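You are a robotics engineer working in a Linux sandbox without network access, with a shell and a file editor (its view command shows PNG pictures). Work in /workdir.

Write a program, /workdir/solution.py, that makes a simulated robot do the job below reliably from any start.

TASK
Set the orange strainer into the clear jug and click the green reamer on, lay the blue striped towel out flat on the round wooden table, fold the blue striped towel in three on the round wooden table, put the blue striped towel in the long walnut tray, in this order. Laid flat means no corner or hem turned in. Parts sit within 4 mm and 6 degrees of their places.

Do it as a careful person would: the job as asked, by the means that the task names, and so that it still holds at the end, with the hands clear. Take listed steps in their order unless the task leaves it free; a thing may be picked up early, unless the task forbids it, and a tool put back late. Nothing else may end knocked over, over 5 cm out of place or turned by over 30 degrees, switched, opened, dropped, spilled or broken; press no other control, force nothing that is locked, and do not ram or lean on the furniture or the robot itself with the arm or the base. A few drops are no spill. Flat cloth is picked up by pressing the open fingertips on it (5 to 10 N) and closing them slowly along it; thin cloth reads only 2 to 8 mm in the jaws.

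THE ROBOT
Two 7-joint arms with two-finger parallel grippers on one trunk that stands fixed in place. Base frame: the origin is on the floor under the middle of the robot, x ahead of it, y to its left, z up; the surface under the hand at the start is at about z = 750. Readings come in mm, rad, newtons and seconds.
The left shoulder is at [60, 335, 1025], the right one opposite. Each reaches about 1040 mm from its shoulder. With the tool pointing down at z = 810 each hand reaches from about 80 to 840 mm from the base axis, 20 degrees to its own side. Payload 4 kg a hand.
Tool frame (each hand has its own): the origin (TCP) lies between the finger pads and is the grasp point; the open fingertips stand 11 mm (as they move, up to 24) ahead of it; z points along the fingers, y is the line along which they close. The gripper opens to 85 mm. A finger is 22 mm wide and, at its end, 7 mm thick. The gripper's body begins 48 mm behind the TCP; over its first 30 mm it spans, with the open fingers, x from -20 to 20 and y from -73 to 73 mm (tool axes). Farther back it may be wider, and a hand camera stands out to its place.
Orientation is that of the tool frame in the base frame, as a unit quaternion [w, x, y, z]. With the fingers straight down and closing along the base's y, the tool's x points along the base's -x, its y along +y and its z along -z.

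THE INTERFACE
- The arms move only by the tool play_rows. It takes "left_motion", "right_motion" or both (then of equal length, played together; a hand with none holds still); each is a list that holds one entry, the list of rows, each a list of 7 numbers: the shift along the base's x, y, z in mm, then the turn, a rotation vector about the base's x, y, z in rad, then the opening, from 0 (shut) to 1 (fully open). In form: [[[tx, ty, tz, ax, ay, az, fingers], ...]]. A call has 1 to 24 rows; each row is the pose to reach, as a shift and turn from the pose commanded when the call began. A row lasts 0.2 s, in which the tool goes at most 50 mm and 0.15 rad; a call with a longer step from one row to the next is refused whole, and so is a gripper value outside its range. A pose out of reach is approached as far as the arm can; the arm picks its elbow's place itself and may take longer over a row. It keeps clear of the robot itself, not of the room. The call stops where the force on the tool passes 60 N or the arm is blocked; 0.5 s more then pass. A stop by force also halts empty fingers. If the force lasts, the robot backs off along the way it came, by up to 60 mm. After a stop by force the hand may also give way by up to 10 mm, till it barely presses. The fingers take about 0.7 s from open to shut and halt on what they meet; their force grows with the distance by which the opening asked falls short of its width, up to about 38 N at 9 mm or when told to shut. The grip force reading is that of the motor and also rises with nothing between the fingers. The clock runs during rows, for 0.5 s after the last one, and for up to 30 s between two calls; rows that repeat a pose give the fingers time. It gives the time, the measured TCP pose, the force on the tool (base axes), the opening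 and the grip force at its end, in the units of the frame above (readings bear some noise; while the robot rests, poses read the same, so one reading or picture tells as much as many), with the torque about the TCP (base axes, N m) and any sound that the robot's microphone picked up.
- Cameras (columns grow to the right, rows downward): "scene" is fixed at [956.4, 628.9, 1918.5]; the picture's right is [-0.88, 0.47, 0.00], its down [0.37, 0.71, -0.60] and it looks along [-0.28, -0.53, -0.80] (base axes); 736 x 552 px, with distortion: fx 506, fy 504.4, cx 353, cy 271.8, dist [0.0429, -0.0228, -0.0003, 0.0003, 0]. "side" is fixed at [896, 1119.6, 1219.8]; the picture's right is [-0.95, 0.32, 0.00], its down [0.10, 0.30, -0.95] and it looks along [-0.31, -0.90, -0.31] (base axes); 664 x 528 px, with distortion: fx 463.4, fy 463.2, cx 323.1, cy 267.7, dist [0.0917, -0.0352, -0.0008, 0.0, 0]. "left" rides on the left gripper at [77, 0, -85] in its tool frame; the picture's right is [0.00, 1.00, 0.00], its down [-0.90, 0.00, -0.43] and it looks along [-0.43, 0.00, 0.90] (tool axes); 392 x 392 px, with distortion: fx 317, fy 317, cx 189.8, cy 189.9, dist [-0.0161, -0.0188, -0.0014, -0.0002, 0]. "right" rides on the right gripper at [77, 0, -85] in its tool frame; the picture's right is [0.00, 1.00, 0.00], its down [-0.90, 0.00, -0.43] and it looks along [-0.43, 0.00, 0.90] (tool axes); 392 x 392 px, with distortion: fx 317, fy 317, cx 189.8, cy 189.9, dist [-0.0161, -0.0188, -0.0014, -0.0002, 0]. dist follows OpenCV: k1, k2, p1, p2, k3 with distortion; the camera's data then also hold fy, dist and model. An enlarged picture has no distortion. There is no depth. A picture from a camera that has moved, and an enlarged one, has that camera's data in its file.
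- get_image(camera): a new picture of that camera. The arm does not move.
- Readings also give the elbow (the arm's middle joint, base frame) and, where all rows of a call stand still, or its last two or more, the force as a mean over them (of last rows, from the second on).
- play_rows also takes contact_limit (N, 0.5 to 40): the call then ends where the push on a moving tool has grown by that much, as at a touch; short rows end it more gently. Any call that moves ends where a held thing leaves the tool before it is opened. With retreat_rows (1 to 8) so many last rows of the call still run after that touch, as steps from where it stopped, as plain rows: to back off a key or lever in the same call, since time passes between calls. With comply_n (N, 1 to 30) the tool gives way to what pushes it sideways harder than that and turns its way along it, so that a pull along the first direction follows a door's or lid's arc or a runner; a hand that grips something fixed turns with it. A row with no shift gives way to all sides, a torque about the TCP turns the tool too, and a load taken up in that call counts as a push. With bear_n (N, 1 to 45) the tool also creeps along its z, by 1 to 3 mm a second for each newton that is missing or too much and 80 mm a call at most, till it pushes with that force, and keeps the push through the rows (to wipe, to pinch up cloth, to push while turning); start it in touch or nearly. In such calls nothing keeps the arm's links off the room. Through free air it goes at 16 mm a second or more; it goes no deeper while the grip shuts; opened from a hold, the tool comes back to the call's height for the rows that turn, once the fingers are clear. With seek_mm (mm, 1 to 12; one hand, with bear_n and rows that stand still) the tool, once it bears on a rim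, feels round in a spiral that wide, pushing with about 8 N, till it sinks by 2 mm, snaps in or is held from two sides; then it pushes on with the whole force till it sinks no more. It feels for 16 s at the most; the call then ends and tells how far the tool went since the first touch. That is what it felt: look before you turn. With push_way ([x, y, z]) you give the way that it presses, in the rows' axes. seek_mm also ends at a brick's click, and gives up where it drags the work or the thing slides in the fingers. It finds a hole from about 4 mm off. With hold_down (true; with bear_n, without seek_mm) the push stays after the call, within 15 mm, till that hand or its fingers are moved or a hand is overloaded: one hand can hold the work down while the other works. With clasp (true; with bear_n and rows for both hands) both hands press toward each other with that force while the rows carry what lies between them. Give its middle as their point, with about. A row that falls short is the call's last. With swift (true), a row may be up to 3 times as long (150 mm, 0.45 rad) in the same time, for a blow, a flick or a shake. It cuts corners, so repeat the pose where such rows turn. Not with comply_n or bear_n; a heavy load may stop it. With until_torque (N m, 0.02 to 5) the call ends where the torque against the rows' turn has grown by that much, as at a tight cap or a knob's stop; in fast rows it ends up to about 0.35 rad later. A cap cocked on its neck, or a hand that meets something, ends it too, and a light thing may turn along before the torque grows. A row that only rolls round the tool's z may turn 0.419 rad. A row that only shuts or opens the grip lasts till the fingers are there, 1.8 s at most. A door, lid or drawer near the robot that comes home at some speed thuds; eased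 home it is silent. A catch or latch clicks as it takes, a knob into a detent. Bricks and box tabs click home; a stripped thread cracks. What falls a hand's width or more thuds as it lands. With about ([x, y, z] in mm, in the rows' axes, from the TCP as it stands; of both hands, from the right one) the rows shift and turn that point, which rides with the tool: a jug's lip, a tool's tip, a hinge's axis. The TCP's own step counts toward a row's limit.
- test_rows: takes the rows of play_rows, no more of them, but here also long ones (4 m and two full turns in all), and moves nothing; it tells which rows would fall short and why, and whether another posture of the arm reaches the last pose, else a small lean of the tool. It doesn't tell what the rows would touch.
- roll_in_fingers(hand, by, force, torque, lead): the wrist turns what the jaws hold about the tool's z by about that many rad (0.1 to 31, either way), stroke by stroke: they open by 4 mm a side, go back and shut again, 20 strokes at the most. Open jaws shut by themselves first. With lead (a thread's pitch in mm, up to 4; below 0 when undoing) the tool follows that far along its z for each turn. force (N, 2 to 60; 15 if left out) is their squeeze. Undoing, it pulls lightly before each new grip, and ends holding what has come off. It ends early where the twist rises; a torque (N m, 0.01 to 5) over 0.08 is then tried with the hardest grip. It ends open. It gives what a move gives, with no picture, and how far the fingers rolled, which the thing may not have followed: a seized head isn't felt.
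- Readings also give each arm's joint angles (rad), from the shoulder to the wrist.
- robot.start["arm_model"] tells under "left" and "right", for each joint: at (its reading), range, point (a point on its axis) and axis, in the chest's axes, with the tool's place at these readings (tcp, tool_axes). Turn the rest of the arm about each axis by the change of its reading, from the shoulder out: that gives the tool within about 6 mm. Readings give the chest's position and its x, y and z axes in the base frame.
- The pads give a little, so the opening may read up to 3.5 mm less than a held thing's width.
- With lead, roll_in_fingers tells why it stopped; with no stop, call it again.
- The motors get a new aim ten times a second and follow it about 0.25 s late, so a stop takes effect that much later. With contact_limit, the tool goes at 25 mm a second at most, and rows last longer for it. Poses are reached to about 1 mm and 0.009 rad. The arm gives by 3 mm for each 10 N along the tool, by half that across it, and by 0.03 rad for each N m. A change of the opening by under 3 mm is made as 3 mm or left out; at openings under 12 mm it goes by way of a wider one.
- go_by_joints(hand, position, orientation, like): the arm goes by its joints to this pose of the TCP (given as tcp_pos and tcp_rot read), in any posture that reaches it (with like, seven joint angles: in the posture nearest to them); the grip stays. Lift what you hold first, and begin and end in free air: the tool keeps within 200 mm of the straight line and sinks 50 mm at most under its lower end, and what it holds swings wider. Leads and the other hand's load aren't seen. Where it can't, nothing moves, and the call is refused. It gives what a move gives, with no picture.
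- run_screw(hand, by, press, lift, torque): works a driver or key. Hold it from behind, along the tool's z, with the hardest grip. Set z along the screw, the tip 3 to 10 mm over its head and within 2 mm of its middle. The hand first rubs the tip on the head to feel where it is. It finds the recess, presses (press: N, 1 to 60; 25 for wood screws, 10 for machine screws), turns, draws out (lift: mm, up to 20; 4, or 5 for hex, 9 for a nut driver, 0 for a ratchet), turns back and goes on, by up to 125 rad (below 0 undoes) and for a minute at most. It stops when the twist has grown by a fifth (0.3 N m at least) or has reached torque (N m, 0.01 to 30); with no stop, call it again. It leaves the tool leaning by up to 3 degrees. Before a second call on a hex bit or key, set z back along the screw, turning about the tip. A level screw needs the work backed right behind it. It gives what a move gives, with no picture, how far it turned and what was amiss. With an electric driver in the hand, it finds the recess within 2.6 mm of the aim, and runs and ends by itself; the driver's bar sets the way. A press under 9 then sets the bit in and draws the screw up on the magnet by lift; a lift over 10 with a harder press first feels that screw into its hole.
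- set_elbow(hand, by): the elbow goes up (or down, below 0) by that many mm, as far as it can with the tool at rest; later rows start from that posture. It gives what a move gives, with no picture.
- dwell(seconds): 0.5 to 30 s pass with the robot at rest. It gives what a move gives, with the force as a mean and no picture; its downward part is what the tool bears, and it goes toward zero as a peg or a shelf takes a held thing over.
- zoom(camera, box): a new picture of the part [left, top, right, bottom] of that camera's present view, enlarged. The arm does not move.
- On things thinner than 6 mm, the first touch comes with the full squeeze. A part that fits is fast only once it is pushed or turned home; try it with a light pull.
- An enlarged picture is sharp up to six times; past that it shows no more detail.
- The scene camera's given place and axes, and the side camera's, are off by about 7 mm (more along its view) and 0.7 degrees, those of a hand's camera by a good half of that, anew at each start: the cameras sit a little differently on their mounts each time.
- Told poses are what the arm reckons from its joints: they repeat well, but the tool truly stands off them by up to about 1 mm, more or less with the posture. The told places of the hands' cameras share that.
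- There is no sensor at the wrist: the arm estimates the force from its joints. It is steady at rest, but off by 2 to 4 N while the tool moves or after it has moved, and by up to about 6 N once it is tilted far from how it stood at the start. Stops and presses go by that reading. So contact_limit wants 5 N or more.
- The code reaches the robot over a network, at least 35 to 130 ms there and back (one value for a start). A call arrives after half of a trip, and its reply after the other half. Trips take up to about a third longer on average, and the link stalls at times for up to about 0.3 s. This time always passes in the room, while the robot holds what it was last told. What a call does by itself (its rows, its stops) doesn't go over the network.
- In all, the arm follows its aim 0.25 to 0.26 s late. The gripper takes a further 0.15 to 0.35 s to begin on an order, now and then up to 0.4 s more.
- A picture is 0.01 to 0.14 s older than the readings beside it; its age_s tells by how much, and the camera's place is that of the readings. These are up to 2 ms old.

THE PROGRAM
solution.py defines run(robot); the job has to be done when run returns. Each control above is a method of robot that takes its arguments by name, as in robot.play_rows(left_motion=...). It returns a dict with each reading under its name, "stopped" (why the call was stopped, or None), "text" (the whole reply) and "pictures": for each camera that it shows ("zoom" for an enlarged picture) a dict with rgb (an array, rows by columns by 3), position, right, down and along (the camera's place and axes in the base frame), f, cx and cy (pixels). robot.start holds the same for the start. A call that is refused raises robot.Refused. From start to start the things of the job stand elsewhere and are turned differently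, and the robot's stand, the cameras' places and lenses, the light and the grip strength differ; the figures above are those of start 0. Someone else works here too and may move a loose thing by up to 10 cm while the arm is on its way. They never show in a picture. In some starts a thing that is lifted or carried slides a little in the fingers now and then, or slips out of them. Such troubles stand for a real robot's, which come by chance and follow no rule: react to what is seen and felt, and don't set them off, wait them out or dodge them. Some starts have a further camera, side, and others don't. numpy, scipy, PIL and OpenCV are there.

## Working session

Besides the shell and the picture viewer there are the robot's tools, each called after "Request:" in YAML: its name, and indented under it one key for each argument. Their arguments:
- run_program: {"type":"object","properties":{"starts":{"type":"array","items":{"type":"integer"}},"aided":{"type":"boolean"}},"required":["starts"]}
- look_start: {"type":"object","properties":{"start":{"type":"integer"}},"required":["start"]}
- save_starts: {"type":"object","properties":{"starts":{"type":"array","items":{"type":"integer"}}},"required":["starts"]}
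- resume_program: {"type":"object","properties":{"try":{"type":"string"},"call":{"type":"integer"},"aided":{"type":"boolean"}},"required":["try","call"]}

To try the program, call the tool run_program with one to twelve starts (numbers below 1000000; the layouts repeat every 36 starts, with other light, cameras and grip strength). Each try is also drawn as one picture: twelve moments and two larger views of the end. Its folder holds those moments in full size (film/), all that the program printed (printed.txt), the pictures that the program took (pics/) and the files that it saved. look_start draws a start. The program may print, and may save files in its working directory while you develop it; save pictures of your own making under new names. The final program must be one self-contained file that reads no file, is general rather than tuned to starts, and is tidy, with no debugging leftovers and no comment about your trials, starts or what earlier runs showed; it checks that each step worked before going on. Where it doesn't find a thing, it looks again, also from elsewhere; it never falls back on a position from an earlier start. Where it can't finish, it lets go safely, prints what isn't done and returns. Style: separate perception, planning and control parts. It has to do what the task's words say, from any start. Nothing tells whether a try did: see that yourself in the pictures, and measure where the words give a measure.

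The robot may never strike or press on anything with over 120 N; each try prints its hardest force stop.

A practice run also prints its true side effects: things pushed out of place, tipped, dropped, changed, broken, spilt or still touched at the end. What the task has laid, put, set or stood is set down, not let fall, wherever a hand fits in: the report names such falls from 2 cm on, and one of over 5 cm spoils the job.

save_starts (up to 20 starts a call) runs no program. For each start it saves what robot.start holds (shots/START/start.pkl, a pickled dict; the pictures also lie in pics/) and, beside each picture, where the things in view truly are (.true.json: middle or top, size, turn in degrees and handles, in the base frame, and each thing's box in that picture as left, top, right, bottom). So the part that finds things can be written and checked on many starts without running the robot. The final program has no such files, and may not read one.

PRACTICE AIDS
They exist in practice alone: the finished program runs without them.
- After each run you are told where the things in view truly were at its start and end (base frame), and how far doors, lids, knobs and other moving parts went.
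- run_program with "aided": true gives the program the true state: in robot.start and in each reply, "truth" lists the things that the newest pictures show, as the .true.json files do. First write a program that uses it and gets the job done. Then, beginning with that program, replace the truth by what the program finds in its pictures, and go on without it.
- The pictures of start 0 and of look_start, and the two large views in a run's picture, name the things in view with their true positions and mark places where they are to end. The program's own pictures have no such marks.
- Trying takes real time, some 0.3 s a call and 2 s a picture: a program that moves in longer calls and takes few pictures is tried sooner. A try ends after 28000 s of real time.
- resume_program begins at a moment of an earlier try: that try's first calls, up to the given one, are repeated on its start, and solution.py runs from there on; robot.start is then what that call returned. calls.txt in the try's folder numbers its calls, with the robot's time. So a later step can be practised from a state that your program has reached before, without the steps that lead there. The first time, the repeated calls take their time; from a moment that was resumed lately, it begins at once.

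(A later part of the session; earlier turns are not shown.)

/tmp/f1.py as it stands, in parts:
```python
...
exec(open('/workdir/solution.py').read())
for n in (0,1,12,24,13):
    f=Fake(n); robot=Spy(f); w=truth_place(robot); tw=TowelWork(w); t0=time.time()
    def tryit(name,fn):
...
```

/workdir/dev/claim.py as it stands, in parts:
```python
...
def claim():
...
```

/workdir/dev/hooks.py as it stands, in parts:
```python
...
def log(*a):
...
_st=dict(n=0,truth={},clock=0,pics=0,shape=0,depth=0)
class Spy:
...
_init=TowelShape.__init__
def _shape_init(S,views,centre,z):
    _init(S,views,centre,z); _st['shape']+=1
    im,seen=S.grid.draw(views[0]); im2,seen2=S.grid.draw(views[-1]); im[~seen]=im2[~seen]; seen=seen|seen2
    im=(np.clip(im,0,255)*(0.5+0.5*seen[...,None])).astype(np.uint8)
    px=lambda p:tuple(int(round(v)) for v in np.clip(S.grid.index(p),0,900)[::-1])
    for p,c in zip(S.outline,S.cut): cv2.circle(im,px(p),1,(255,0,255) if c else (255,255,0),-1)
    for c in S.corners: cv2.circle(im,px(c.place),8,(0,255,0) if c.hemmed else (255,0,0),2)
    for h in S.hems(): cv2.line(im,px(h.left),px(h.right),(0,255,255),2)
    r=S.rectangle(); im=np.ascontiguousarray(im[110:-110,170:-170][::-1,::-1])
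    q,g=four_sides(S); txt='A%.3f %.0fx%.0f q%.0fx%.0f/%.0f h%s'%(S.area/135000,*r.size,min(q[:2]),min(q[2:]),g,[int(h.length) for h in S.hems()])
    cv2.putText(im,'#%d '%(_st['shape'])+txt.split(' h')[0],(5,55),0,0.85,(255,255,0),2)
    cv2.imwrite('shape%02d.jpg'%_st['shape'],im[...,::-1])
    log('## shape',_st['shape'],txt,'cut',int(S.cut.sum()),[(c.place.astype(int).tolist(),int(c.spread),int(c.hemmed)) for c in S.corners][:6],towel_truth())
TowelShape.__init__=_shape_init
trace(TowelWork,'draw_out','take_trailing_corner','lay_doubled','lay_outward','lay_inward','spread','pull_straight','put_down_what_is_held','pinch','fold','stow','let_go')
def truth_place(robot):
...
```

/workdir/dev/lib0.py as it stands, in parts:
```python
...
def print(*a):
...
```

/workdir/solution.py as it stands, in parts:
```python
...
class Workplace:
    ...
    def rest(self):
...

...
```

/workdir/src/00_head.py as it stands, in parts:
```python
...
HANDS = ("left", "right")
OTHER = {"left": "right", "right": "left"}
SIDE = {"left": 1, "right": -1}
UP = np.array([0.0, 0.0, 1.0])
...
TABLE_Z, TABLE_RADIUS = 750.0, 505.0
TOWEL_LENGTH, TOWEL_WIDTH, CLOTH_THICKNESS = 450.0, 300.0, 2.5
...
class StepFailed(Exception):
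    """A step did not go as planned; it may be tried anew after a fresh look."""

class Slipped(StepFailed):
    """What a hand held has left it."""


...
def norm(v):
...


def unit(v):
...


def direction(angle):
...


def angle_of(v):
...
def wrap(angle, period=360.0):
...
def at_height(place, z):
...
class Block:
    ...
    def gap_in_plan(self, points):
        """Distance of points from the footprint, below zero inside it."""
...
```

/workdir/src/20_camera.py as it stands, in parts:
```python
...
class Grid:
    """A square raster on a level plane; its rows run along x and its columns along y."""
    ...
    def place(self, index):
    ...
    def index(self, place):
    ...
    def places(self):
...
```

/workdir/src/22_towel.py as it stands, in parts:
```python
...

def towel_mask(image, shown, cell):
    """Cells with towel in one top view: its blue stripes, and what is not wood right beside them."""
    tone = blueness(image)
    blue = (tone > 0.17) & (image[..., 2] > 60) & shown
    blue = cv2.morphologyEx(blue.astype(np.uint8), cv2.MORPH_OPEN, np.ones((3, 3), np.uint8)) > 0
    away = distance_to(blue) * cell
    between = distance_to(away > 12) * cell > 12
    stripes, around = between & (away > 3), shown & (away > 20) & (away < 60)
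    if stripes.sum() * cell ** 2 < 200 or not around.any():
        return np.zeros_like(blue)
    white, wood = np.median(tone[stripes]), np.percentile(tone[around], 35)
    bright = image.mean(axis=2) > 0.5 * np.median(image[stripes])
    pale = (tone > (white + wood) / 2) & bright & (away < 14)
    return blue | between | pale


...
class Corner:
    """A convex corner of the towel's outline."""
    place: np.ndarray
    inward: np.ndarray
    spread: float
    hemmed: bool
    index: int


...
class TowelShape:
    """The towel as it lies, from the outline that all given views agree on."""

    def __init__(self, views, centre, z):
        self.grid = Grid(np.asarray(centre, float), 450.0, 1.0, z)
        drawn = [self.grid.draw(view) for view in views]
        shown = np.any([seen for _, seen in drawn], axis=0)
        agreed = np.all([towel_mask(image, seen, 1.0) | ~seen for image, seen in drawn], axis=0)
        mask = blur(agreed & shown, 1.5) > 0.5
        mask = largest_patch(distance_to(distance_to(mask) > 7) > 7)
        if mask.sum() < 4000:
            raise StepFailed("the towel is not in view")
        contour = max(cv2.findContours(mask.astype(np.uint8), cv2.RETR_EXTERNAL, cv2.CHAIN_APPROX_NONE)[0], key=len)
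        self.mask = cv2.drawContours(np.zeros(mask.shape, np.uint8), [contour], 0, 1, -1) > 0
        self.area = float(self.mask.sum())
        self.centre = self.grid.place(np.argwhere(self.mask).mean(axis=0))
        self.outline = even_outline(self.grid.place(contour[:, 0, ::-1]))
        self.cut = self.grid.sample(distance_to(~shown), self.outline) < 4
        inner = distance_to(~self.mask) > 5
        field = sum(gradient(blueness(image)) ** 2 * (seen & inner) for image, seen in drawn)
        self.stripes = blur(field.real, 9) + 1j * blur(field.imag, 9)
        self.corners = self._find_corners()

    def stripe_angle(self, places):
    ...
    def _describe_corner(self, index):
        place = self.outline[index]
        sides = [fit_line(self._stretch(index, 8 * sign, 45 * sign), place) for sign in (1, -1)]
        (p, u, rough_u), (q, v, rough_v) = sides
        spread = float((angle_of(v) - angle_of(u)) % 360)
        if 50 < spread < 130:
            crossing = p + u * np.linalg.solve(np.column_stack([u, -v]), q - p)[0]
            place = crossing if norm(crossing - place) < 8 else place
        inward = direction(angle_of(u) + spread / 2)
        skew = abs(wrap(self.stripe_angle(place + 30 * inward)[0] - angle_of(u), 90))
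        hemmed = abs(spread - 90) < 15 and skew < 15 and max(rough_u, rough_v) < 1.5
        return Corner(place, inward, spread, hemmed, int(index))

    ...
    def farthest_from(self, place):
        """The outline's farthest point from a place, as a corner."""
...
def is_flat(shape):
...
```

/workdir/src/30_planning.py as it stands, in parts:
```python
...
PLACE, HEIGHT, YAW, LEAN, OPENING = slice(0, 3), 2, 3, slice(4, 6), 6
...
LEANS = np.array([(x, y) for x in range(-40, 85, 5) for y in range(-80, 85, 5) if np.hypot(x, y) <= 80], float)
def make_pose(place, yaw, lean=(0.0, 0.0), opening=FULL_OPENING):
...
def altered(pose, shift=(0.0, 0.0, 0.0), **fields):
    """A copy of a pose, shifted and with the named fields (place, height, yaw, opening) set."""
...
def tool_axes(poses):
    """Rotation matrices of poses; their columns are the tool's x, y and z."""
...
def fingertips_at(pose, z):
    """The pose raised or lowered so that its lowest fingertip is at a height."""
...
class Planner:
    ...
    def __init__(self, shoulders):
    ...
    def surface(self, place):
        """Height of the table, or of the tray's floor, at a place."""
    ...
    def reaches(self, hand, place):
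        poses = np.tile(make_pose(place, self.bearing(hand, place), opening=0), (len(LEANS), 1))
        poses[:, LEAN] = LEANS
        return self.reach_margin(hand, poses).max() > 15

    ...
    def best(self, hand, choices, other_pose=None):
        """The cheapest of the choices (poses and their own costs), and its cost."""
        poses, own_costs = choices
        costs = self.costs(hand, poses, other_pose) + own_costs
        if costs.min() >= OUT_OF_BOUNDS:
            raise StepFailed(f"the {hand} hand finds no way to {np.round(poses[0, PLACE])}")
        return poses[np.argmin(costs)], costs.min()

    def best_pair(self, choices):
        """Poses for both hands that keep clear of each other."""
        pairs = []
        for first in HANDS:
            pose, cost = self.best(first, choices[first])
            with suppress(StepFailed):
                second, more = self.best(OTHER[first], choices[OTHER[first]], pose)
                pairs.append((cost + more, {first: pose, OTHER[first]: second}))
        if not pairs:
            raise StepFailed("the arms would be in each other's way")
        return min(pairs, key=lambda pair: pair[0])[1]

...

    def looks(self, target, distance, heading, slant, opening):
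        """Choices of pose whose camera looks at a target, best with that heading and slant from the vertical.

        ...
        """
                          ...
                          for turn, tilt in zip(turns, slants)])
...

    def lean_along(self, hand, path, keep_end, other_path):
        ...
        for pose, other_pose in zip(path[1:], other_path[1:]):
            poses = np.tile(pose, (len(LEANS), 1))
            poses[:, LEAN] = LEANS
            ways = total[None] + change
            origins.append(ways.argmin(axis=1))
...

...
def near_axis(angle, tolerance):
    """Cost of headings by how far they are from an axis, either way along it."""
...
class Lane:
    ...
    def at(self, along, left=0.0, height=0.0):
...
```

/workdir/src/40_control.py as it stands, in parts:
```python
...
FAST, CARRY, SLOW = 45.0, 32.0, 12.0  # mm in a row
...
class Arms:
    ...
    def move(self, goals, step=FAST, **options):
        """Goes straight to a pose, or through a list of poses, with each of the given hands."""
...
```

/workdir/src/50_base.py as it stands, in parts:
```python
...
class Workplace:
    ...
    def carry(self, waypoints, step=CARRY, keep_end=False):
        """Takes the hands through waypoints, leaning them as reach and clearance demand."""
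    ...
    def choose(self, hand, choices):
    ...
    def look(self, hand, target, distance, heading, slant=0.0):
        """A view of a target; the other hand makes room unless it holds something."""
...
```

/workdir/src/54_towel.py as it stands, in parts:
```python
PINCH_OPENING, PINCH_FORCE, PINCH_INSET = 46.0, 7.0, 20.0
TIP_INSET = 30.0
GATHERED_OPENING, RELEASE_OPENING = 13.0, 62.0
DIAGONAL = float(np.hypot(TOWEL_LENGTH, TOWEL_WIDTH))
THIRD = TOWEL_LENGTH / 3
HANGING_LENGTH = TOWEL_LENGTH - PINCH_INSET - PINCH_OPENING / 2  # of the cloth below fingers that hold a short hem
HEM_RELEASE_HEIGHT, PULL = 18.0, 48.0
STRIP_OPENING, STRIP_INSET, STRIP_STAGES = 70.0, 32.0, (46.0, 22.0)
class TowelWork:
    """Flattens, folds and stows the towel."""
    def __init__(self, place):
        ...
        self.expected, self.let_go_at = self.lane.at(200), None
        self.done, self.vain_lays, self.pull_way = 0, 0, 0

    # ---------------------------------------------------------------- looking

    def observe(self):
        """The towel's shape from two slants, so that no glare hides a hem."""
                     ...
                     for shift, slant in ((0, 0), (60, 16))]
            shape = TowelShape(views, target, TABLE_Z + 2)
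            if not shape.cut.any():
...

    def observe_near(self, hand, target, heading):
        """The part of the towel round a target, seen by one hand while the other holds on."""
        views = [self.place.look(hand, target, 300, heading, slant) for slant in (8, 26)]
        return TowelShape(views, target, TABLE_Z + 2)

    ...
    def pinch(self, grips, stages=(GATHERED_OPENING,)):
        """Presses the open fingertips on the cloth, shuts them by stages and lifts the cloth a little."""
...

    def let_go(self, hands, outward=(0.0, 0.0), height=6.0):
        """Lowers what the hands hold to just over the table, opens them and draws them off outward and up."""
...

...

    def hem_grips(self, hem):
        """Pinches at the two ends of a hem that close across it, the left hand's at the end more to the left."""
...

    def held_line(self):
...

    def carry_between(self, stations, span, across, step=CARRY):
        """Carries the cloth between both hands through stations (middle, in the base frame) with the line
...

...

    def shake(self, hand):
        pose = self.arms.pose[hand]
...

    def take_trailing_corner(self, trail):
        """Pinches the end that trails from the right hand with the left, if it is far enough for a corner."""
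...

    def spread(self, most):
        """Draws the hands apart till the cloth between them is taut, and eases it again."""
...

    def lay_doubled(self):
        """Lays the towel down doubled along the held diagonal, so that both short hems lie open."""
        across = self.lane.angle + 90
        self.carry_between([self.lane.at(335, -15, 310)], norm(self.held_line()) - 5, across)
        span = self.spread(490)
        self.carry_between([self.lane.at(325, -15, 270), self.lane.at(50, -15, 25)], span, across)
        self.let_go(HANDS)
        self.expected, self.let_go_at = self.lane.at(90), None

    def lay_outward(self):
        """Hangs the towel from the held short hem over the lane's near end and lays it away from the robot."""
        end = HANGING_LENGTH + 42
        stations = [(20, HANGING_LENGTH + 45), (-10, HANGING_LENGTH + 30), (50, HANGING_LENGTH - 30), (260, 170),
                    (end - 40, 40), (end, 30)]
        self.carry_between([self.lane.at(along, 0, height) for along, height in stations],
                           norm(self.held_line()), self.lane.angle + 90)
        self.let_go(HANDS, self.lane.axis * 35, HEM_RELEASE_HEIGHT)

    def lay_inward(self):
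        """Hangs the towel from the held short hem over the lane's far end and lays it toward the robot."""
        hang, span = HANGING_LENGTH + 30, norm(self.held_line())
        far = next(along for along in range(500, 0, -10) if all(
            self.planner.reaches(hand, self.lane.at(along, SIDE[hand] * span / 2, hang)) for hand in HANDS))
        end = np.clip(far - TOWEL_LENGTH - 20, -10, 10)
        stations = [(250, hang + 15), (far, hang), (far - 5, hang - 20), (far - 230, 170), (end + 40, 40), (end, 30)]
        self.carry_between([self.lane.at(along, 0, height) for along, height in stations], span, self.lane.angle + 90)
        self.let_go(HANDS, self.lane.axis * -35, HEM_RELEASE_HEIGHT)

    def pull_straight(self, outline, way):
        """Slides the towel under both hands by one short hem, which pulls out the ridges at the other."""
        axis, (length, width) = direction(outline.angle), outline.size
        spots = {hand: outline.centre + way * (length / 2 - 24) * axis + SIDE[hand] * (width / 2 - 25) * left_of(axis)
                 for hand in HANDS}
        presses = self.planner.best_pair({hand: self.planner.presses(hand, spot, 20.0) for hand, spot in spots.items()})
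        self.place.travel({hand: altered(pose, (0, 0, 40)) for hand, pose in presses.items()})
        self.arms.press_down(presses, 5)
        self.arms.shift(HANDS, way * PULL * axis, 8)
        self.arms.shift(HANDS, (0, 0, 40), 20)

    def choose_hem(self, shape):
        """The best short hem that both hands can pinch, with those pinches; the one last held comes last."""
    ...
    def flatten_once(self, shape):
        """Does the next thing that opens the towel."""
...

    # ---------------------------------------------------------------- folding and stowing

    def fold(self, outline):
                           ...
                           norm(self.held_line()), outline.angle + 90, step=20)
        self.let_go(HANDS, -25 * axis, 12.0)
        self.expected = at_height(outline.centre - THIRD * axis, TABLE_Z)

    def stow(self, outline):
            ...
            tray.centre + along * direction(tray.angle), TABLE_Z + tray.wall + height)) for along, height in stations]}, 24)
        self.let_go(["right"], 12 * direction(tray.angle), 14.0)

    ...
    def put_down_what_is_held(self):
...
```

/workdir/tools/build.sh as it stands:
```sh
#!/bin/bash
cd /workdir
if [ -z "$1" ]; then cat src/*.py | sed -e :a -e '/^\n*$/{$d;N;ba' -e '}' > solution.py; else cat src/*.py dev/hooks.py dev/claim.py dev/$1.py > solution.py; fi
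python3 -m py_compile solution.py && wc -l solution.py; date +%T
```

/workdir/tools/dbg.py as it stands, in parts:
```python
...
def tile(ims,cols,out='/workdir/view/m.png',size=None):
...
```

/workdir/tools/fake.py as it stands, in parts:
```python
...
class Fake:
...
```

View /workdir/view/m.png

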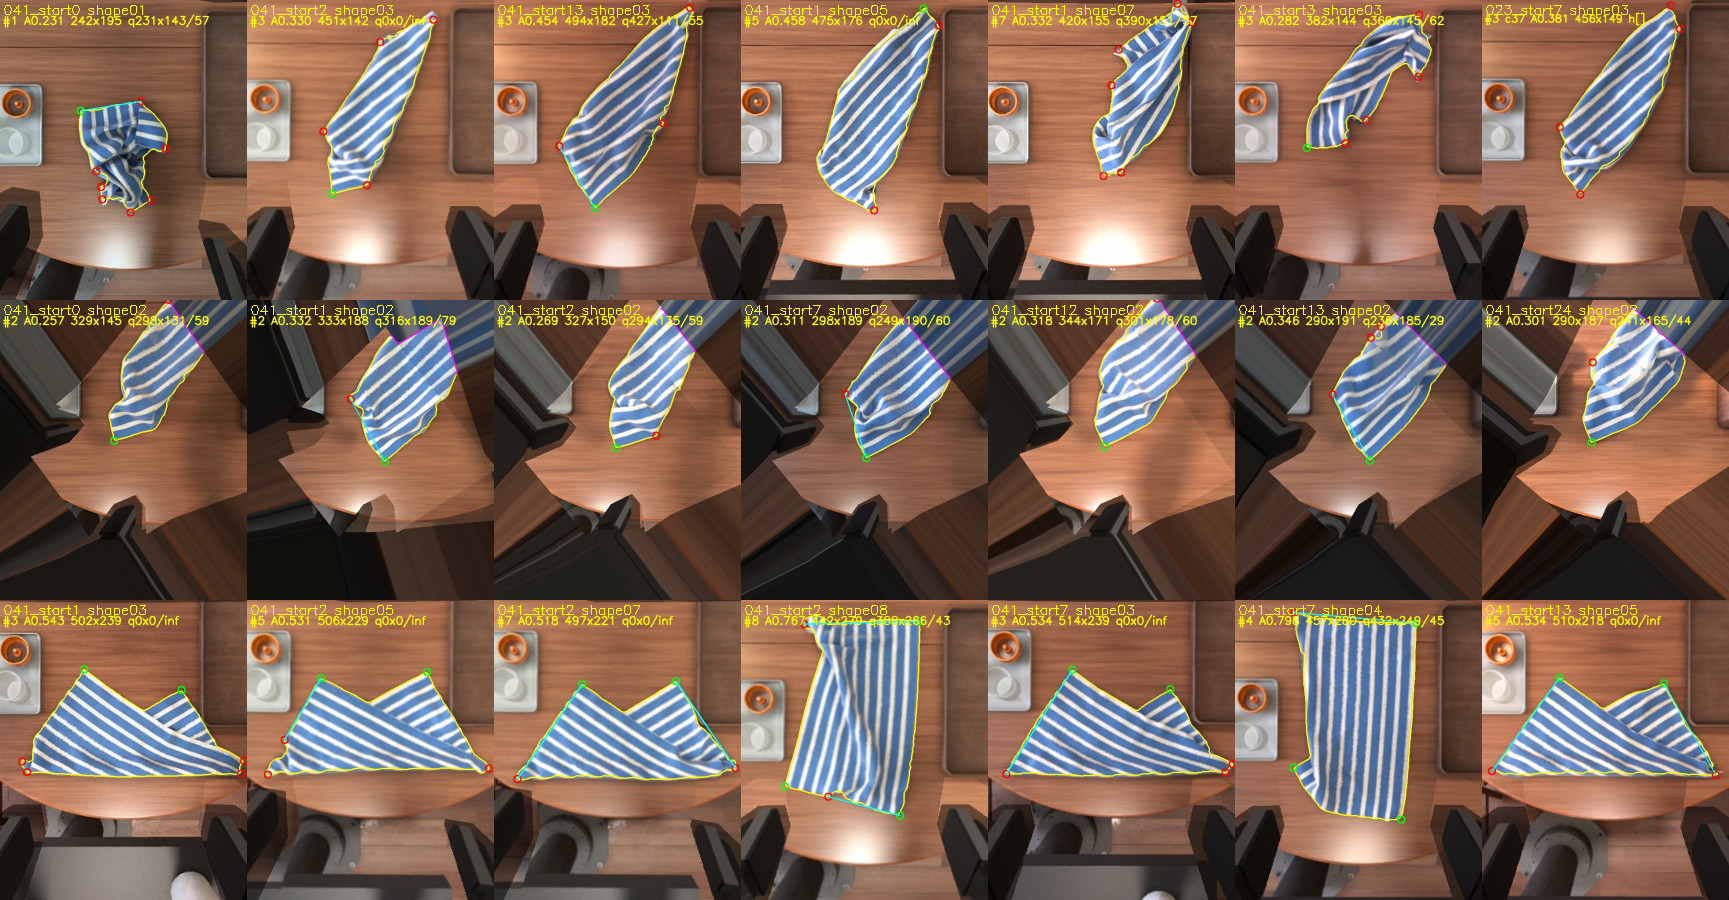

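```bash
cd /workdir && python3 - <<'E'
p='src/22_towel.py'; s=open(p).read()
s=s.replace('''def towel_mask(image, shown, cell):
    """Cells with towel in one top view: its blue stripes, and what is not wood right beside them."""''','''def towel_mask(image, shown, on_wood, cell):
    """Cells with towel in one top view: its blue stripes, and what is pale on the wood right beside them."""''')
s=s.replace("& bright & (away < 14)","& bright & (away < 14) & on_wood")
s=s.replace('''    """A convex corner of the towel's outline."""
    place: np.ndarray
    inward: np.ndarray
    spread: float
    hemmed: bool
    index: int
''','''    """A convex corner of the towel's outline; its short hem is to the left of `inward` if `hem_side` is 1."""
    place: np.ndarray
    inward: np.ndarray
    hem_side: int
    hemmed: bool
    index: int

    def heading(self, from_hem):
        """The direction at an angle from the short hem, counted over the cloth."""
        return float(angle_of(self.inward)) + self.hem_side * (45 - from_hem)
''')
s=s.replace('''    def __init__(self, views, centre, z):
        self.grid = Grid(np.asarray(centre, float), 450.0, 1.0, z)
''','''    def __init__(self, views, centre, z, pale_tray):
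        self.grid = Grid(np.asarray(centre, float), 450.0, 1.0, z)
        on_wood = pale_tray.gap_in_plan(self.grid.places()) > 5
''')
s=s.replace("towel_mask(image, seen, 1.0)","towel_mask(image, seen, on_wood, 1.0)")
s=s.replace('''        skew = abs(wrap(self.stripe_angle(place + 30 * inward)[0] - angle_of(u), 90))
        hemmed = abs(spread - 90) < 15 and skew < 15 and max(rough_u, rough_v) < 1.5
        return Corner(place, inward, spread, hemmed, int(index))''','''        stripes = wrap(self.stripe_angle(place + 30 * inward)[0] - angle_of(inward), 180)
        hemmed = abs(spread - 90) < 15 and abs(abs(stripes) - 45) < 15 and max(rough_u, rough_v) < 1.5
        return Corner(place, inward, 1 if stripes < 0 else -1, hemmed, int(index))''')
open(p,'w').write(s)

p='src/30_planning.py'; s=open(p).read()
s=s.replace('''    def looks(self,''','''    def leaning(self, pose, lean):
        """Choices of lean for a pose, best near the given one."""
        poses = np.tile(pose, (len(LEANS), 1))
        poses[:, LEAN] = LEANS
        return poses, (norm(LEANS - lean) / 10) ** 2

    def looks(self,''')
s=s.replace('''        poses = np.tile(make_pose(place, self.bearing(hand, place), opening=0), (len(LEANS), 1))
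        poses[:, LEAN] = LEANS
        return''','''        poses, _ = self.leaning(make_pose(place, self.bearing(hand, place), opening=0), 0.0)
        return''')
s=s.replace('''            poses = np.tile(pose, (len(LEANS), 1))
            poses[:, LEAN] = LEANS
            ways =''','''            poses, _ = self.leaning(pose, 0.0)
            ways =''')
open(p,'w').write(s)

p='src/54_towel.py'; s=open(p).read()
s=s.replace("TowelShape(views, target, TABLE_Z + 2)","self.shape_in(views, target)")
s=s.replace('''    def observe(self):''','''    def shape_in(self, views, target):
        return TowelShape(views, target, self.planner.surface(target) + 2, self.planner.obstacles["press tray"])

    def observe(self):''')
s=s.replace('''    def observe_near(self, hand, target, heading):''','''    def observe_near(self, hand, target):''').replace('''self.place.look(hand, target, 300, heading, slant) for slant in (8, 26)]''','''self.place.look(hand, target, 300, self.planner.bearing(hand, target), slant) for slant in (8, 26)]''')
a=s.index('    def let_go('); b=s.index('    def hem_grips(')
s=s[:a]+'''    def let_go(self, hands, height=6.0):
        """Lowers what the hands hold to just over the table, opens them and draws them back off it."""
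        z = max(self.planner.surface(self.arms.pose[hand]) for hand in hands) + height
        low = {hand: fingertips_at(self.arms.pose[hand], z) for hand in hands}
        self.arms.move(low, SLOW)
        opened = {hand: altered(pose, opening=RELEASE_OPENING) for hand, pose in low.items()}
        raised = {hand: max(pose, fingertips_at(pose, z), key=lambda p: p[HEIGHT]) for hand, pose in opened.items()}
        self.arms.move(raised, rest=4)
        self.arms.move({hand: altered(pose, 25 * UP - 35 * tool_axes(pose)[:, 2]) for hand, pose in raised.items()}, 20)
        self.let_go_at = np.mean([pose[:2] for pose in low.values()], axis=0)

    def pinch_corner(self, hand, corner):
        """Pinches a corner across its short hem, with the cloth on the side of the other hand if that can be."""
        across, best = near_axis(corner.heading(0), 15), corner.heading(90) + 90 * SIDE[hand]
        grip = self.place.choose(hand, self.planner.presses(
            hand, corner.place + PINCH_INSET * np.sqrt(2) * corner.inward, PINCH_OPENING,
            lambda yaw: across(yaw) + 2.0 * (np.abs(wrap(yaw - best)) > 90)))
        self.pinch({hand: grip})
        self.to_diagonal[hand] = corner.heading(DIAGONAL_ANGLE) - grip[YAW]

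'''+s[b:]
a=s.index('    def carry_between('); b=s.index('    def shake(')
s=s[:a]+'''    def carry_between(self, stations, span, across, step=CARRY, to_line=None, lean=None):
        """Carries the cloth between both hands through stations, with the line between them turned to `across`.

        The fingers' faces come to lie along that line, or at the angles `to_line`, and may end with a given lean.
        """
        start, line = (self.arms.pose["left"] + self.arms.pose["right"])[PLACE] / 2, self.held_line()
        turn = wrap(across - angle_of(line))
        middles = [start + (stations[0] - start) * share for share in (0.25, 0.5, 0.75)] + list(stations)
        shares = [0.25, 0.5, 0.75] + [1.0] * len(stations)
        halves = [direction(angle_of(line) + share * turn) * (norm(line) + share * (span - norm(line))) / 2
                  for share in shares]
        waypoints = {}
        for hand in HANDS:
            pose, inward = self.arms.pose[hand], across + 180 * (hand == "left")
            miss = inward - pose[YAW] - turn
            yaw = pose[YAW] + turn + (wrap(miss - to_line[hand]) if to_line else wrap(miss, 180))
            yaw = self.within_roll(hand, yaw, stations[-1][:2] + SIDE[hand] * halves[-1])
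            waypoints[hand] = [altered(pose, SIDE[hand] * half, place=middle, yaw=pose[YAW] + share * (yaw - pose[YAW]))
                               for middle, half, share in zip(middles, halves, shares)]
        if lean is not None:
            ends = self.planner.best_pair({hand: self.planner.leaning(waypoints[hand][-1], lean) for hand in HANDS})
            waypoints = {hand: waypoints[hand][:-1] + [ends[hand]] for hand in HANDS}
        self.place.carry(waypoints, step, keep_end=lean is not None)

    def within_roll(self, hand, yaw, place):
        bearing = self.planner.bearing(hand, place)
        return float(np.clip(yaw, bearing - 115, bearing + 115))

    # ---------------------------------------------------------------- laying flat

    def take_any_corner(self, shape):
        """Pinches the best of the corners that the right hand reaches; one that was just held comes last."""
        def merit(corner):
            just_held = self.let_go_at is not None and norm(corner.place - self.let_go_at) < 120
            return norm(corner.place - shape.centre) + 60 * corner.hemmed - 300 * just_held

        for corner in sorted(shape.corners, key=merit, reverse=True):
            with suppress(NoWay):
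                return self.pinch_corner("right", corner)
        raise StepFailed("no corner of the towel is in reach")

    def draw_out(self):
        """Hangs the towel from the right hand and lays it along the lane's diagonal; returns the way it trails."""
        top, end = self.lane.at(25, 115, DIAGONAL + 25), self.lane.at(485, -125, 20)
        pose, trail = self.arms.pose["right"], unit((top - end)[:2])
        hanging = altered(pose, place=top, yaw=self.within_roll(
            "right", wrap(angle_of(trail) - self.to_diagonal["right"]), end))
        self.place.carry({"right": [altered(pose, place=(pose[PLACE] + top) / 2), hanging]})
        self.shake("right")
        self.place.carry({"right": [altered(hanging, place=end)]})
        return trail

'''+s[b:]
a=s.index('    def take_trailing_corner('); b=s.index('    def spread(')
s=s[:a]+'''    def find_trailing_corner(self, trail):
        """The end that trails from the right hand, if it is far enough from it for the opposite corner."""
        held = self.arms.pose["right"][:2]
        corner = self.observe_near("left", at_height(held + trail * 440, TABLE_Z)).farthest_from(held)
        if norm(corner.place - held) < 380:
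            raise StepFailed("the towel has not come open")
        return corner

'''+s[b:]
a=s.index('    def lay_doubled('); b=s.index('    def pull_straight(')
s=s[:a]+'''    def lay_doubled(self):
        """Lays the towel down doubled along the held diagonal, so that its two other corners lie open."""
        across = self.lane.angle + 90
        self.carry_between([self.lane.at(335, -15, 310)], norm(self.held_line()) - 5, across, to_line=self.to_diagonal)
        span = self.spread(490)
        self.carry_between([self.lane.at(325, -15, 270), self.lane.at(50, -15, 25)], span, across,
                           to_line=self.to_diagonal)

    def find_other_end(self, hand, held):
        """The free corner of the short hem that runs outward from a held corner of the doubled towel."""
        expected = held + 270 * direction(self.lane.angle + SIDE[hand] * (90 - DIAGONAL_ANGLE))
        for corner in sorted(self.observe_near(hand, at_height(expected, TABLE_Z)).corners,
                             key=lambda corner: norm(corner.place - expected)):
            if 215 < norm(held - corner.place) < 320 and abs(wrap(corner.heading(0) - angle_of(held - corner.place))) < 25:
                return corner
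        raise StepFailed("the other end of the short hem was not found")

    def open_from_heap(self, shape):
        """Goes from one corner to the opposite one, then to both ends of a short hem, and lays the towel out."""
        self.take_any_corner(shape)
        corner = self.find_trailing_corner(self.draw_out())
        self.pinch_corner("left", corner)
        self.lay_doubled()
        free = "right" if corner.hem_side > 0 else "left"  # the other hand's short hem has come to lie on top
        self.let_go([free])
        self.pinch_corner(free, self.find_other_end(free, self.arms.pose[OTHER[free]][:2]))
        self.lay_outward()

    def lay_hem(self, stations, way):
        span = np.clip(norm(self.held_line()), HEM_SPAN - 8, HEM_SPAN + 15)
        self.carry_between([self.lane.at(along, 0, height) for along, height in stations], span, self.lane.angle + 90,
                           lean=way * HEM_LEAN * self.lane.axis)
        self.let_go(HANDS, HEM_RELEASE_HEIGHT)
        self.pull_way = -way

    def lay_outward(self):
        """Hangs the towel from the held short hem over the lane's near end and lays it away from the robot."""
        hang, end = HANGING_LENGTH, HANGING_LENGTH + 42
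        self.lay_hem([(20, hang + 45), (-20, hang + 25), (50, hang - 25), (260, 175), (end - 40, 50), (end, 38)], 1)

    def lay_inward(self):
        """Hangs the towel from the held short hem over the lane's far end and lays it toward the robot."""
        hang = HANGING_LENGTH
        far = next(along for along in range(500, 0, -10) if all(self.planner.reaches(
            hand, self.lane.at(along, SIDE[hand] * HEM_SPAN / 2, hang + 25)) for hand in HANDS))
        end = np.clip(far - hang - 62, -10, 10)
        self.lay_hem([(far - 60, hang + 45), (far, hang + 25), (far - 70, hang - 25), (far - 280, 175),
                      (end + 40, 50), (end, 38)], -1)

'''+s[b:]
s=s.replace('''        presses = self.planner.best_pair({hand: self.planner.presses(hand, spot, 20.0) for hand, spot in spots.items()})
''','''        ahead = max(way, 0) * PULL * axis  # the hands lean as the farther end of their stroke demands
        poses = self.planner.best_pair({hand: self.planner.presses(hand, spots[hand] + ahead, 20.0) for hand in HANDS})
        presses = {hand: altered(pose, -ahead) for hand, pose in poses.items()}
''')
a=s.index("        if hem:\n            self.vain_lays"); b=s.index('    # ---------------------------------------------------------------- folding and')
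s=s[:a]+'''        if not hem:
            self.vain_lays = 1
            return self.open_from_heap(shape)
        self.vain_lays += 1
        self.pinch(grips)
        if (hem.inward_left + hem.inward_right) @ self.lane.axis < 0:
            self.lay_outward()
        else:
            self.lay_inward()

'''+s[b:]
s=s.replace("self.let_go(HANDS, -25 * axis, 12.0)","self.let_go(HANDS, 12.0)").replace('self.let_go(["right"], 12 * direction(tray.angle), 14.0)','self.let_go(["right"], 14.0)')
s=s.replace("TIP_INSET = 30.0\n","")
s=s.replace("THIRD = TOWEL","DIAGONAL_ANGLE = float(np.degrees(np.arctan2(TOWEL_LENGTH, TOWEL_WIDTH)))  # from a short hem\nHEM_SPAN = TOWEL_WIDTH - 2 * PINCH_INSET\nTHIRD = TOWEL")
s=s.replace("HEM_RELEASE_HEIGHT, PULL = 18.0, 48.0","HEM_RELEASE_HEIGHT, HEM_LEAN, PULL = 18.0, 40.0, 48.0")
s=s.replace("        self.done, self.vain_lays,","        self.to_diagonal = {}  # for each hand, the angle from its heading to the diagonal from the corner it holds\n        self.done, self.vain_lays,")
open(p,'w').write(s)

p='src/00_head.py'; s=open(p).read()
s=s.replace('''class Slipped(''','''class NoWay(StepFailed):
    """No pose serves for a step, which therefore was not begun."""


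class Slipped(''')
open(p,'w').write(s)
p='src/30_planning.py'; s=open(p).read()
s=s.replace('raise StepFailed(f"the {hand} hand finds no way','raise NoWay(f"the {hand} hand finds no way').replace('raise StepFailed("the arms would','raise NoWay("the arms would')
open(p,'w').write(s)

p='dev/hooks.py'; s=open(p).read()
s=s.replace("def _shape_init(S,views,centre,z):\n    _init(S,views,centre,z)","def _shape_init(S,views,*a):\n    _init(S,views,*a)")
s=s.replace("int(c.spread),","c.hem_side,").replace("'take_trailing_corner',","'find_other_end',")
open(p,'w').write(s)
E
cat > dev/t2.py <<'E'
def closeups(tw,r):
    pass
def run(robot):
    global HEM_LEAN,HEM_RELEASE_HEIGHT
    robot=Spy(robot); w=truth_place(robot); v=claim()
    HEM_LEAN,HEM_RELEASE_HEIGHT=[(40,10),(40,20),(25,18),(55,8)][v%4]
    log('Variant',HEM_LEAN,HEM_RELEASE_HEIGHT)
    tw=TowelWork(w)
    for i in range(9):
        try:
            s=tw.observe()
            if _st['clock']>250: break
            if is_flat(s): log('FLAT'); tw.pull_way=0
            tw.flatten_once(s)
        except StepFailed as e:
            log('FAILED',e); tw.put_down_what_is_held()
E
bash tools/build.sh t2; cat >> /tmp/f1.py <<'E'
    s=tw.observe()
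    c=max(s.corners,key=lambda c:c.place[0]+c.place[1])
    tryit('corner',lambda:tw.pinch_corner('right',Corner(w.table_centre+[-140,95],direction(-135),1,True,0)))
    tryit('draw',tw.draw_out)
    tryit('corner',lambda:tw.pinch_corner('left',Corner(tw.lane.at(40,70)[:2],direction(-20),1,True,0)))
    tryit('dbl',tw.lay_doubled)
    tryit('letgo',lambda:tw.let_go(['right']))
    tryit('look',lambda:tw.observe_near('right',tw.lane.at(275,70)))
    tryit('corner',lambda:tw.pinch_corner('right',Corner(tw.lane.at(285,70)[:2],direction(-170),-1,True,0)))
    tryit('out',tw.lay_outward)
E
sed -i 's/(0,1,12,24,13)/(1,12,24)/' /tmp/f1.py; python3 /tmp/f1.py
```

```text
1790 solution.py
18:45:21
(array([448. , 448. , 297. , 296.9]), np.float64(1.8027710098727128)) True True
1 out ok 29s cpu 3.0 [724.5 -42.9 838.4 -90.   40.    0.   62. ] [ 724.5 -301.9  839.2   90.    40.     5.    62. ]
1 pull- ok 13s cpu 1.2 [320.  -47.5 780.4 -50.7   0.   -0.   20. ] [ 320.  -294.5  780.4    7.6    0.     0.    20. ]
1 in ok 28s cpu 3.0 [330.5 -42.8 838.4 -90.  -40.    0.   62. ] [ 330.5 -299.2  838.4  -90.   -40.     0.    62. ]
1 pull+ ok 14s cpu 1.2 [731.  -47.5 782.7 -29.4  10.5  -5.9  20. ] [ 731.  -294.5  780.4    3.5    0.     0.    20. ]
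1 fold ok 21s cpu 1.9 [365.  -42.7 822.3 -90.    0.    0.   62. ] [ 365.  -305.4  823.7   90.     0.    10.    62. ]
1 stow FAIL the right hand finds no way to [398. -49. 751.]
1 corner ok 13s cpu 0.6 [ 385.9  423.5 1004.8    0.     0.     0.    85. ] [ 573.  -106.   757.8   89.1    0.     0.     0. ]
1 draw ok 13s cpu 0.9 [ 385.9  423.5 1004.8    0.     0.     0.    85. ] [ 783.  -296.   770.    27.9    5.     5.     0. ]
1 corner ok 12s cpu 0.5 [ 364.6 -110.7  757.8   24.8    0.     0.     0. ] [ 783.  -296.   770.    27.9    5.     5.     0. ]
1 dbl ok 9s cpu 1.2 [348.   57.  775.  -33.9   5.    0.    0. ] [ 348.  -429.   775.   -34.6    5.     5.     0. ]
1 letgo ok 4s cpu 0.0 [348.   57.  775.  -33.9   5.    0.    0. ] [ 345.  -432.   816.9  -34.6    5.     5.    62. ]
1 look ok 6s cpu 1.3 [348.   57.  775.  -33.9   5.    0.    0. ] [ 513.1 -160.   897.7   44.6   33.8   33.3   85. ]
1 corner ok 15s cpu 0.7 [348.   57.  775.  -33.9   5.    0.    0. ] [ 555.1 -105.9  757.8  144.9   -0.     0.     0. ]
1 out ok 15s cpu 2.0 [724.5 -39.2 838.4 -90.   40.    0.   62. ] [ 724.5 -302.8  838.4   90.    40.     0.    62. ]
(array([448.6, 448.7, 297. , 297. ]), np.float64(1.8470866730051474)) True True
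12 out ok 29s cpu 3.0 [ 818.9 -232.1  840.2  -90.    55.   -20.    62. ] [ 824.5 -499.7  838.4  -90.    40.     0.    62. ]
12 pull- ok 12s cpu 1.1 [ 419.5 -247.5  780.8  -55.2    1.1   -1.6   20. ] [ 419.5 -494.5  780.4  -21.4    0.    -0.    20. ]
12 in ok 27s cpu 3.0 [ 425.3 -233.9  837.7  -90.   -30.   -15.    62. ] [ 430.5 -499.5  838.4  -90.   -40.     0.    62. ]
12 pull+ ok 13s cpu 1.2 [ 831.6 -247.6  789.1  -37.1   41.5  -31.4   20. ] [ 831.6 -494.5  783.4  -11.7   15.7   -3.3   20. ]
12 fold ok 21s cpu 2.0 [ 459.5 -237.5  824.   -90.    10.   -10.    62. ] [ 465.5 -498.5  822.3  -90.     0.     0.    62. ]
12 stow ok 32s cpu 1.7 [ 459.5 -237.5  824.   -90.    10.   -10.    62. ] [ 801.2 -656.   835.6  -90.    25.     0.    62. ]
12 corner ok 13s cpu 0.6 [ 392.2  424.8 1004.9    0.     0.     0.    85. ] [ 673.  -306.   757.8   87.6    0.     0.     0. ]
12 draw ok 13s cpu 0.9 [ 392.2  424.8 1004.9    0.     0.     0.    85. ] [ 883.  -496.   770.    26.3   25.     0.     0. ]
12 corner ok 12s cpu 0.6 [ 463.8 -311.9  763.7   56.9  -16.4  -25.1    0. ] [ 883.  -496.   770.    26.3   25.     0.     0. ]
12 dbl ok 9s cpu 1.2 [ 448.  -143.   775.    -1.7   10.   -10.     0. ] [ 448.  -629.   775.   -36.1   10.     0.     0. ]
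12 letgo ok 4s cpu 0.0 [ 448.  -143.   775.    -1.7   10.   -10.     0. ] [ 441.9 -629.   817.8  -36.1   10.     0.    62. ]
12 look ok 5s cpu 1.2 [ 448.  -143.   775.    -1.7   10.   -10.     0. ] [ 589.  -305.4  897.7    3.    47.4    2.5   85. ]
12 corner ok 16s cpu 0.8 [ 448.  -143.   775.    -1.7   10.   -10.     0. ] [ 655.1 -305.9  757.8  132.6   -0.     0.     0. ]
12 out ok 15s cpu 2.0 [ 820.8 -228.7  840.4  -90.    50.   -20.    62. ] [ 824.5 -502.8  838.4   90.    40.     0.    62. ]
(array([448.6, 448.7, 297. , 297. ]), np.float64(1.7183049511750348)) True True
24 out ok 30s cpu 2.9 [872.3 -39.5 839.7 -90.   45.   -5.   62. ] [ 874.5 -299.7  838.4  -90.    40.     0.    62. ]
24 pull- ok 13s cpu 1.2 [469.5 -47.5 780.4 -39.7   0.   -0.   20. ] [ 469.5 -294.5  780.4    5.1    0.     0.    20. ]
24 in ok 27s cpu 3.0 [478.1 -42.5 837.5 -90.  -35.    0.   62. ] [ 480.5 -299.5  838.4  -90.   -40.     0.    62. ]
24 pull+ ok 14s cpu 1.3 [881.6 -47.6 787.2 -24.9  34.5 -16.   20. ] [ 881.6 -294.5  784.5    2.8   22.     1.1   20. ]
24 fold ok 21s cpu 1.8 [512.5 -40.8 823.4 -90.    5.   -5.   62. ] [ 512.5 -301.2  823.4   90.     5.     5.    62. ]
24 stow ok 33s cpu 1.5 [512.5 -40.8 823.4 -90.    5.   -5.   62. ] [ 854.  -456.   833.6  -90.    20.     0.    62. ]
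24 corner ok 13s cpu 0.6 [ 387.1  424.5 1004.8    0.     0.     0.    85. ] [ 723.  -106.   757.8   89.     0.     0.     0. ]
24 draw ok 13s cpu 0.9 [ 387.1  424.5 1004.8    0.     0.     0.    85. ] [ 933.  -296.   770.    27.8   30.     5.     0. ]
24 corner ok 12s cpu 0.5 [ 514.6 -110.7  757.8   25.8    0.     0.     0. ] [ 933.  -296.   770.    27.8   30.     5.     0. ]
24 dbl ok 9s cpu 1.2 [498.   57.  775.  -32.9  10.    0.    0. ] [ 498.  -429.   775.   -34.6   10.     5.     0. ]
24 letgo ok 4s cpu 0.0 [498.   57.  775.  -32.9  10.    0.    0. ] [ 491.9 -432.   817.5  -34.6   10.     5.    62. ]
24 look ok 6s cpu 1.2 [498.   57.  775.  -32.9  10.    0.    0. ] [ 634.2 -132.3  891.5   19.4   48.5   17.1   85. ]
24 corner ok 16s cpu 0.7 [498.   57.  775.  -32.9  10.    0.    0. ] [ 705.1 -105.9  757.8  144.5   -0.     0.     0. ]
24 out ok 15s cpu 1.8 [872.3 -36.5 839.7 -90.   45.   -5.   62. ] [ 874.5 -302.8  838.4   90.    40.     0.    62. ]
```

```bash
cd /workdir && python3 - <<'E'
p='src/54_towel.py'; s=open(p).read()
s=s.replace('''    def pinch_corner(self, hand, corner):
        """Pinches a corner across its short hem, with the cloth on the side of the other hand if that can be."""
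        across, best = near_axis(corner.heading(0), 15), corner.heading(90) + 90 * SIDE[hand]
''','''    def pinch_corner(self, hand, corner, best=None):
        """Pinches a corner across its short hem, of the two ways round rather that nearer to the heading `best`.

        With none given, it is the way that lets the wrist hold the diagonal toward the other hand.
        """
        across = near_axis(corner.heading(0), 15)
        best = corner.heading(90) + 90 * SIDE[hand] if best is None else best
''')
s=s.replace("self.find_other_end(free, self.arms.pose[OTHER[free]][:2]))","self.find_other_end(free, self.arms.pose[OTHER[free]][:2]), self.lane.angle)")
s=s.replace("self.lane.at(25, 115, DIAGONAL + 25), self.lane.at(485, -125, 20)","self.lane.at(15, 150, DIAGONAL + 25), self.lane.at(470, -125, 20)")
open(p,'w').write(s)
E
bash tools/build.sh t2; cat > /tmp/f2.py <<'E'
import sys,os; os.chdir('/tmp'); 
exec(open('/workdir/tools/fake.py').read().split("if __name__")[0])
exec(open('/workdir/solution.py').read())
for n in (1,3,12,24):
  for loc,ang in (((30,105),-20),((30,105),-45),((30,70),-45)):
    f=Fake(n); robot=Spy(f); w=truth_place(robot); tw=TowelWork(w); t0=time.time()
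    def tryit(name,fn):
        t=f.t; c=time.time()
        try: fn(); print(n,name,'ok %.0fs cpu %.1f'%(f.t-t,time.time()-c),*[tw.arms.pose[h] for h in HANDS])
        except StepFailed as e: print(n,name,'FAIL',e)
    w.rest(); tw.pinch_corner('right',Corner(w.table_centre+[-140,95],direction(-135),1,True,0)); tw.draw_out()
    tryit('corner%d'%(ang+45),lambda:tw.pinch_corner('left',Corner(tw.lane.at(*loc)[:2],direction(ang),1,True,0)))
E
python3 /tmp/f2.py; grep -h '## shape 2 ' runs/041_start{0,1,7,12,13,24}/log.txt | cut -c1-230
```

```text
1794 solution.py
18:47:09
1 corner25 ok 12s cpu 0.5 [354.6 -75.7 757.8  26.1   0.    0.    0. ] [ 768.  -296.   770.    24.3    5.     5.     0. ]
1 corner0 ok 12s cpu 0.5 [348.  -86.  757.8  -0.2   0.   -0.    0. ] [ 768.  -296.   770.    24.3    5.     5.     0. ]
1 corner0 ok 12s cpu 0.5 [ 348.  -121.   757.8   -2.3    0.    -0.     0. ] [ 768.  -296.   770.    24.3    5.     5.     0. ]
3 corner25 ok 12s cpu 0.6 [ 454.6 -225.7  757.8   25.1    0.     0.     0. ] [ 868.  -446.   770.    22.4   20.     0.     0. ]
3 corner0 ok 12s cpu 0.6 [ 448.  -236.   757.8   -0.9    0.    -0.     0. ] [ 868.  -446.   770.    22.4   20.     0.     0. ]
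3 corner0 ok 12s cpu 0.6 [ 450.  -271.5  766.3  -12.4   43.    -9.5    0. ] [ 868.  -446.   770.    22.4   20.     0.     0. ]
12 corner25 ok 12s cpu 0.6 [ 455.  -275.6  759.4    7.7    7.9    1.1    0. ] [ 868.  -496.   770.    22.7   23.9    0.     0. ]
12 corner0 ok 12s cpu 0.6 [ 448.4 -286.1  759.4   -8.1    7.9   -1.1    0. ] [ 868.  -496.   770.    22.7   23.9    0.     0. ]
12 corner0 ok 13s cpu 0.7 [ 450.5 -321.6  768.6  -14.5   56.1  -14.6    0. ] [ 868.  -496.   770.    22.7   23.9    0.     0. ]
24 corner25 ok 12s cpu 0.5 [504.6 -75.7 757.8  22.5   0.    0.    0. ] [ 918.  -296.   770.    24.2   28.9    5.     0. ]
24 corner0 ok 12s cpu 0.5 [498.  -86.  757.8   1.4   0.    0.    0. ] [ 918.  -296.   770.    24.2   28.9    5.     0. ]
24 corner0 ok 12s cpu 0.5 [ 498.  -121.   757.8   -0.9    0.    -0.     0. ] [ 918.  -296.   770.    24.2   28.9    5.     0. ]
## shape 2 A0.257 329x145 q298x131/59 h[] cut 141 [([783, -294], 71, 0), ([463, -171], 87, 1)] T[[524, -282, 751], [468, -167, 752], [693, -291, 751], [862, -401, 764]] top799 open0.36
## shape 2 A0.332 333x188 q316x189/79 h[177] cut 251 [([508, -47], 95, 0), ([366, -124], 92, 1)] T[[525, -148, 751], [366, -126, 754], [613, -192, 751], [805, -325, 753]] top788 open0.45
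## shape 2 A0.311 298x189 q249x190/60 h[160] cut 180 [([569, -98], 102, 0), ([424, -146], 90, 1)] T[[589, -202, 751], [424, -146, 755], [698, -286, 751], [834, -349, 769]] top786 open0.44
## shape 2 A0.318 344x171 q301x178/60 h[] cut 160 [([836, -395], 72, 0), ([500, -276], 89, 1)] T[[572, -334, 751], [499, -269, 753], [807, -477, 751], [887, -513, 758]] top796 open0.40
## shape 2 A0.346 290x191 q236x185/29 h[175] cut 166 [([822, -193], 180, 0), ([797, -170], 182, 0), ([669, -83], 128, 0), ([519, -168], 91, 1)] T[[711, -196, 751], [518, -171, 754], [765, -255, 751], [945, -385, 765]] top800 open0
## shape 2 A0.301 290x187 q241x165/44 h[] cut 158 [([741, -63], 140, 0), ([559, -61], 90, 1)] T[[616, -134, 751], [556, -65, 754], [804, -242, 751], [940, -298, 766]] top800 open0.42
```

```bash
cd /workdir && rm -rf dev/claims
```

```text
(no output)
```

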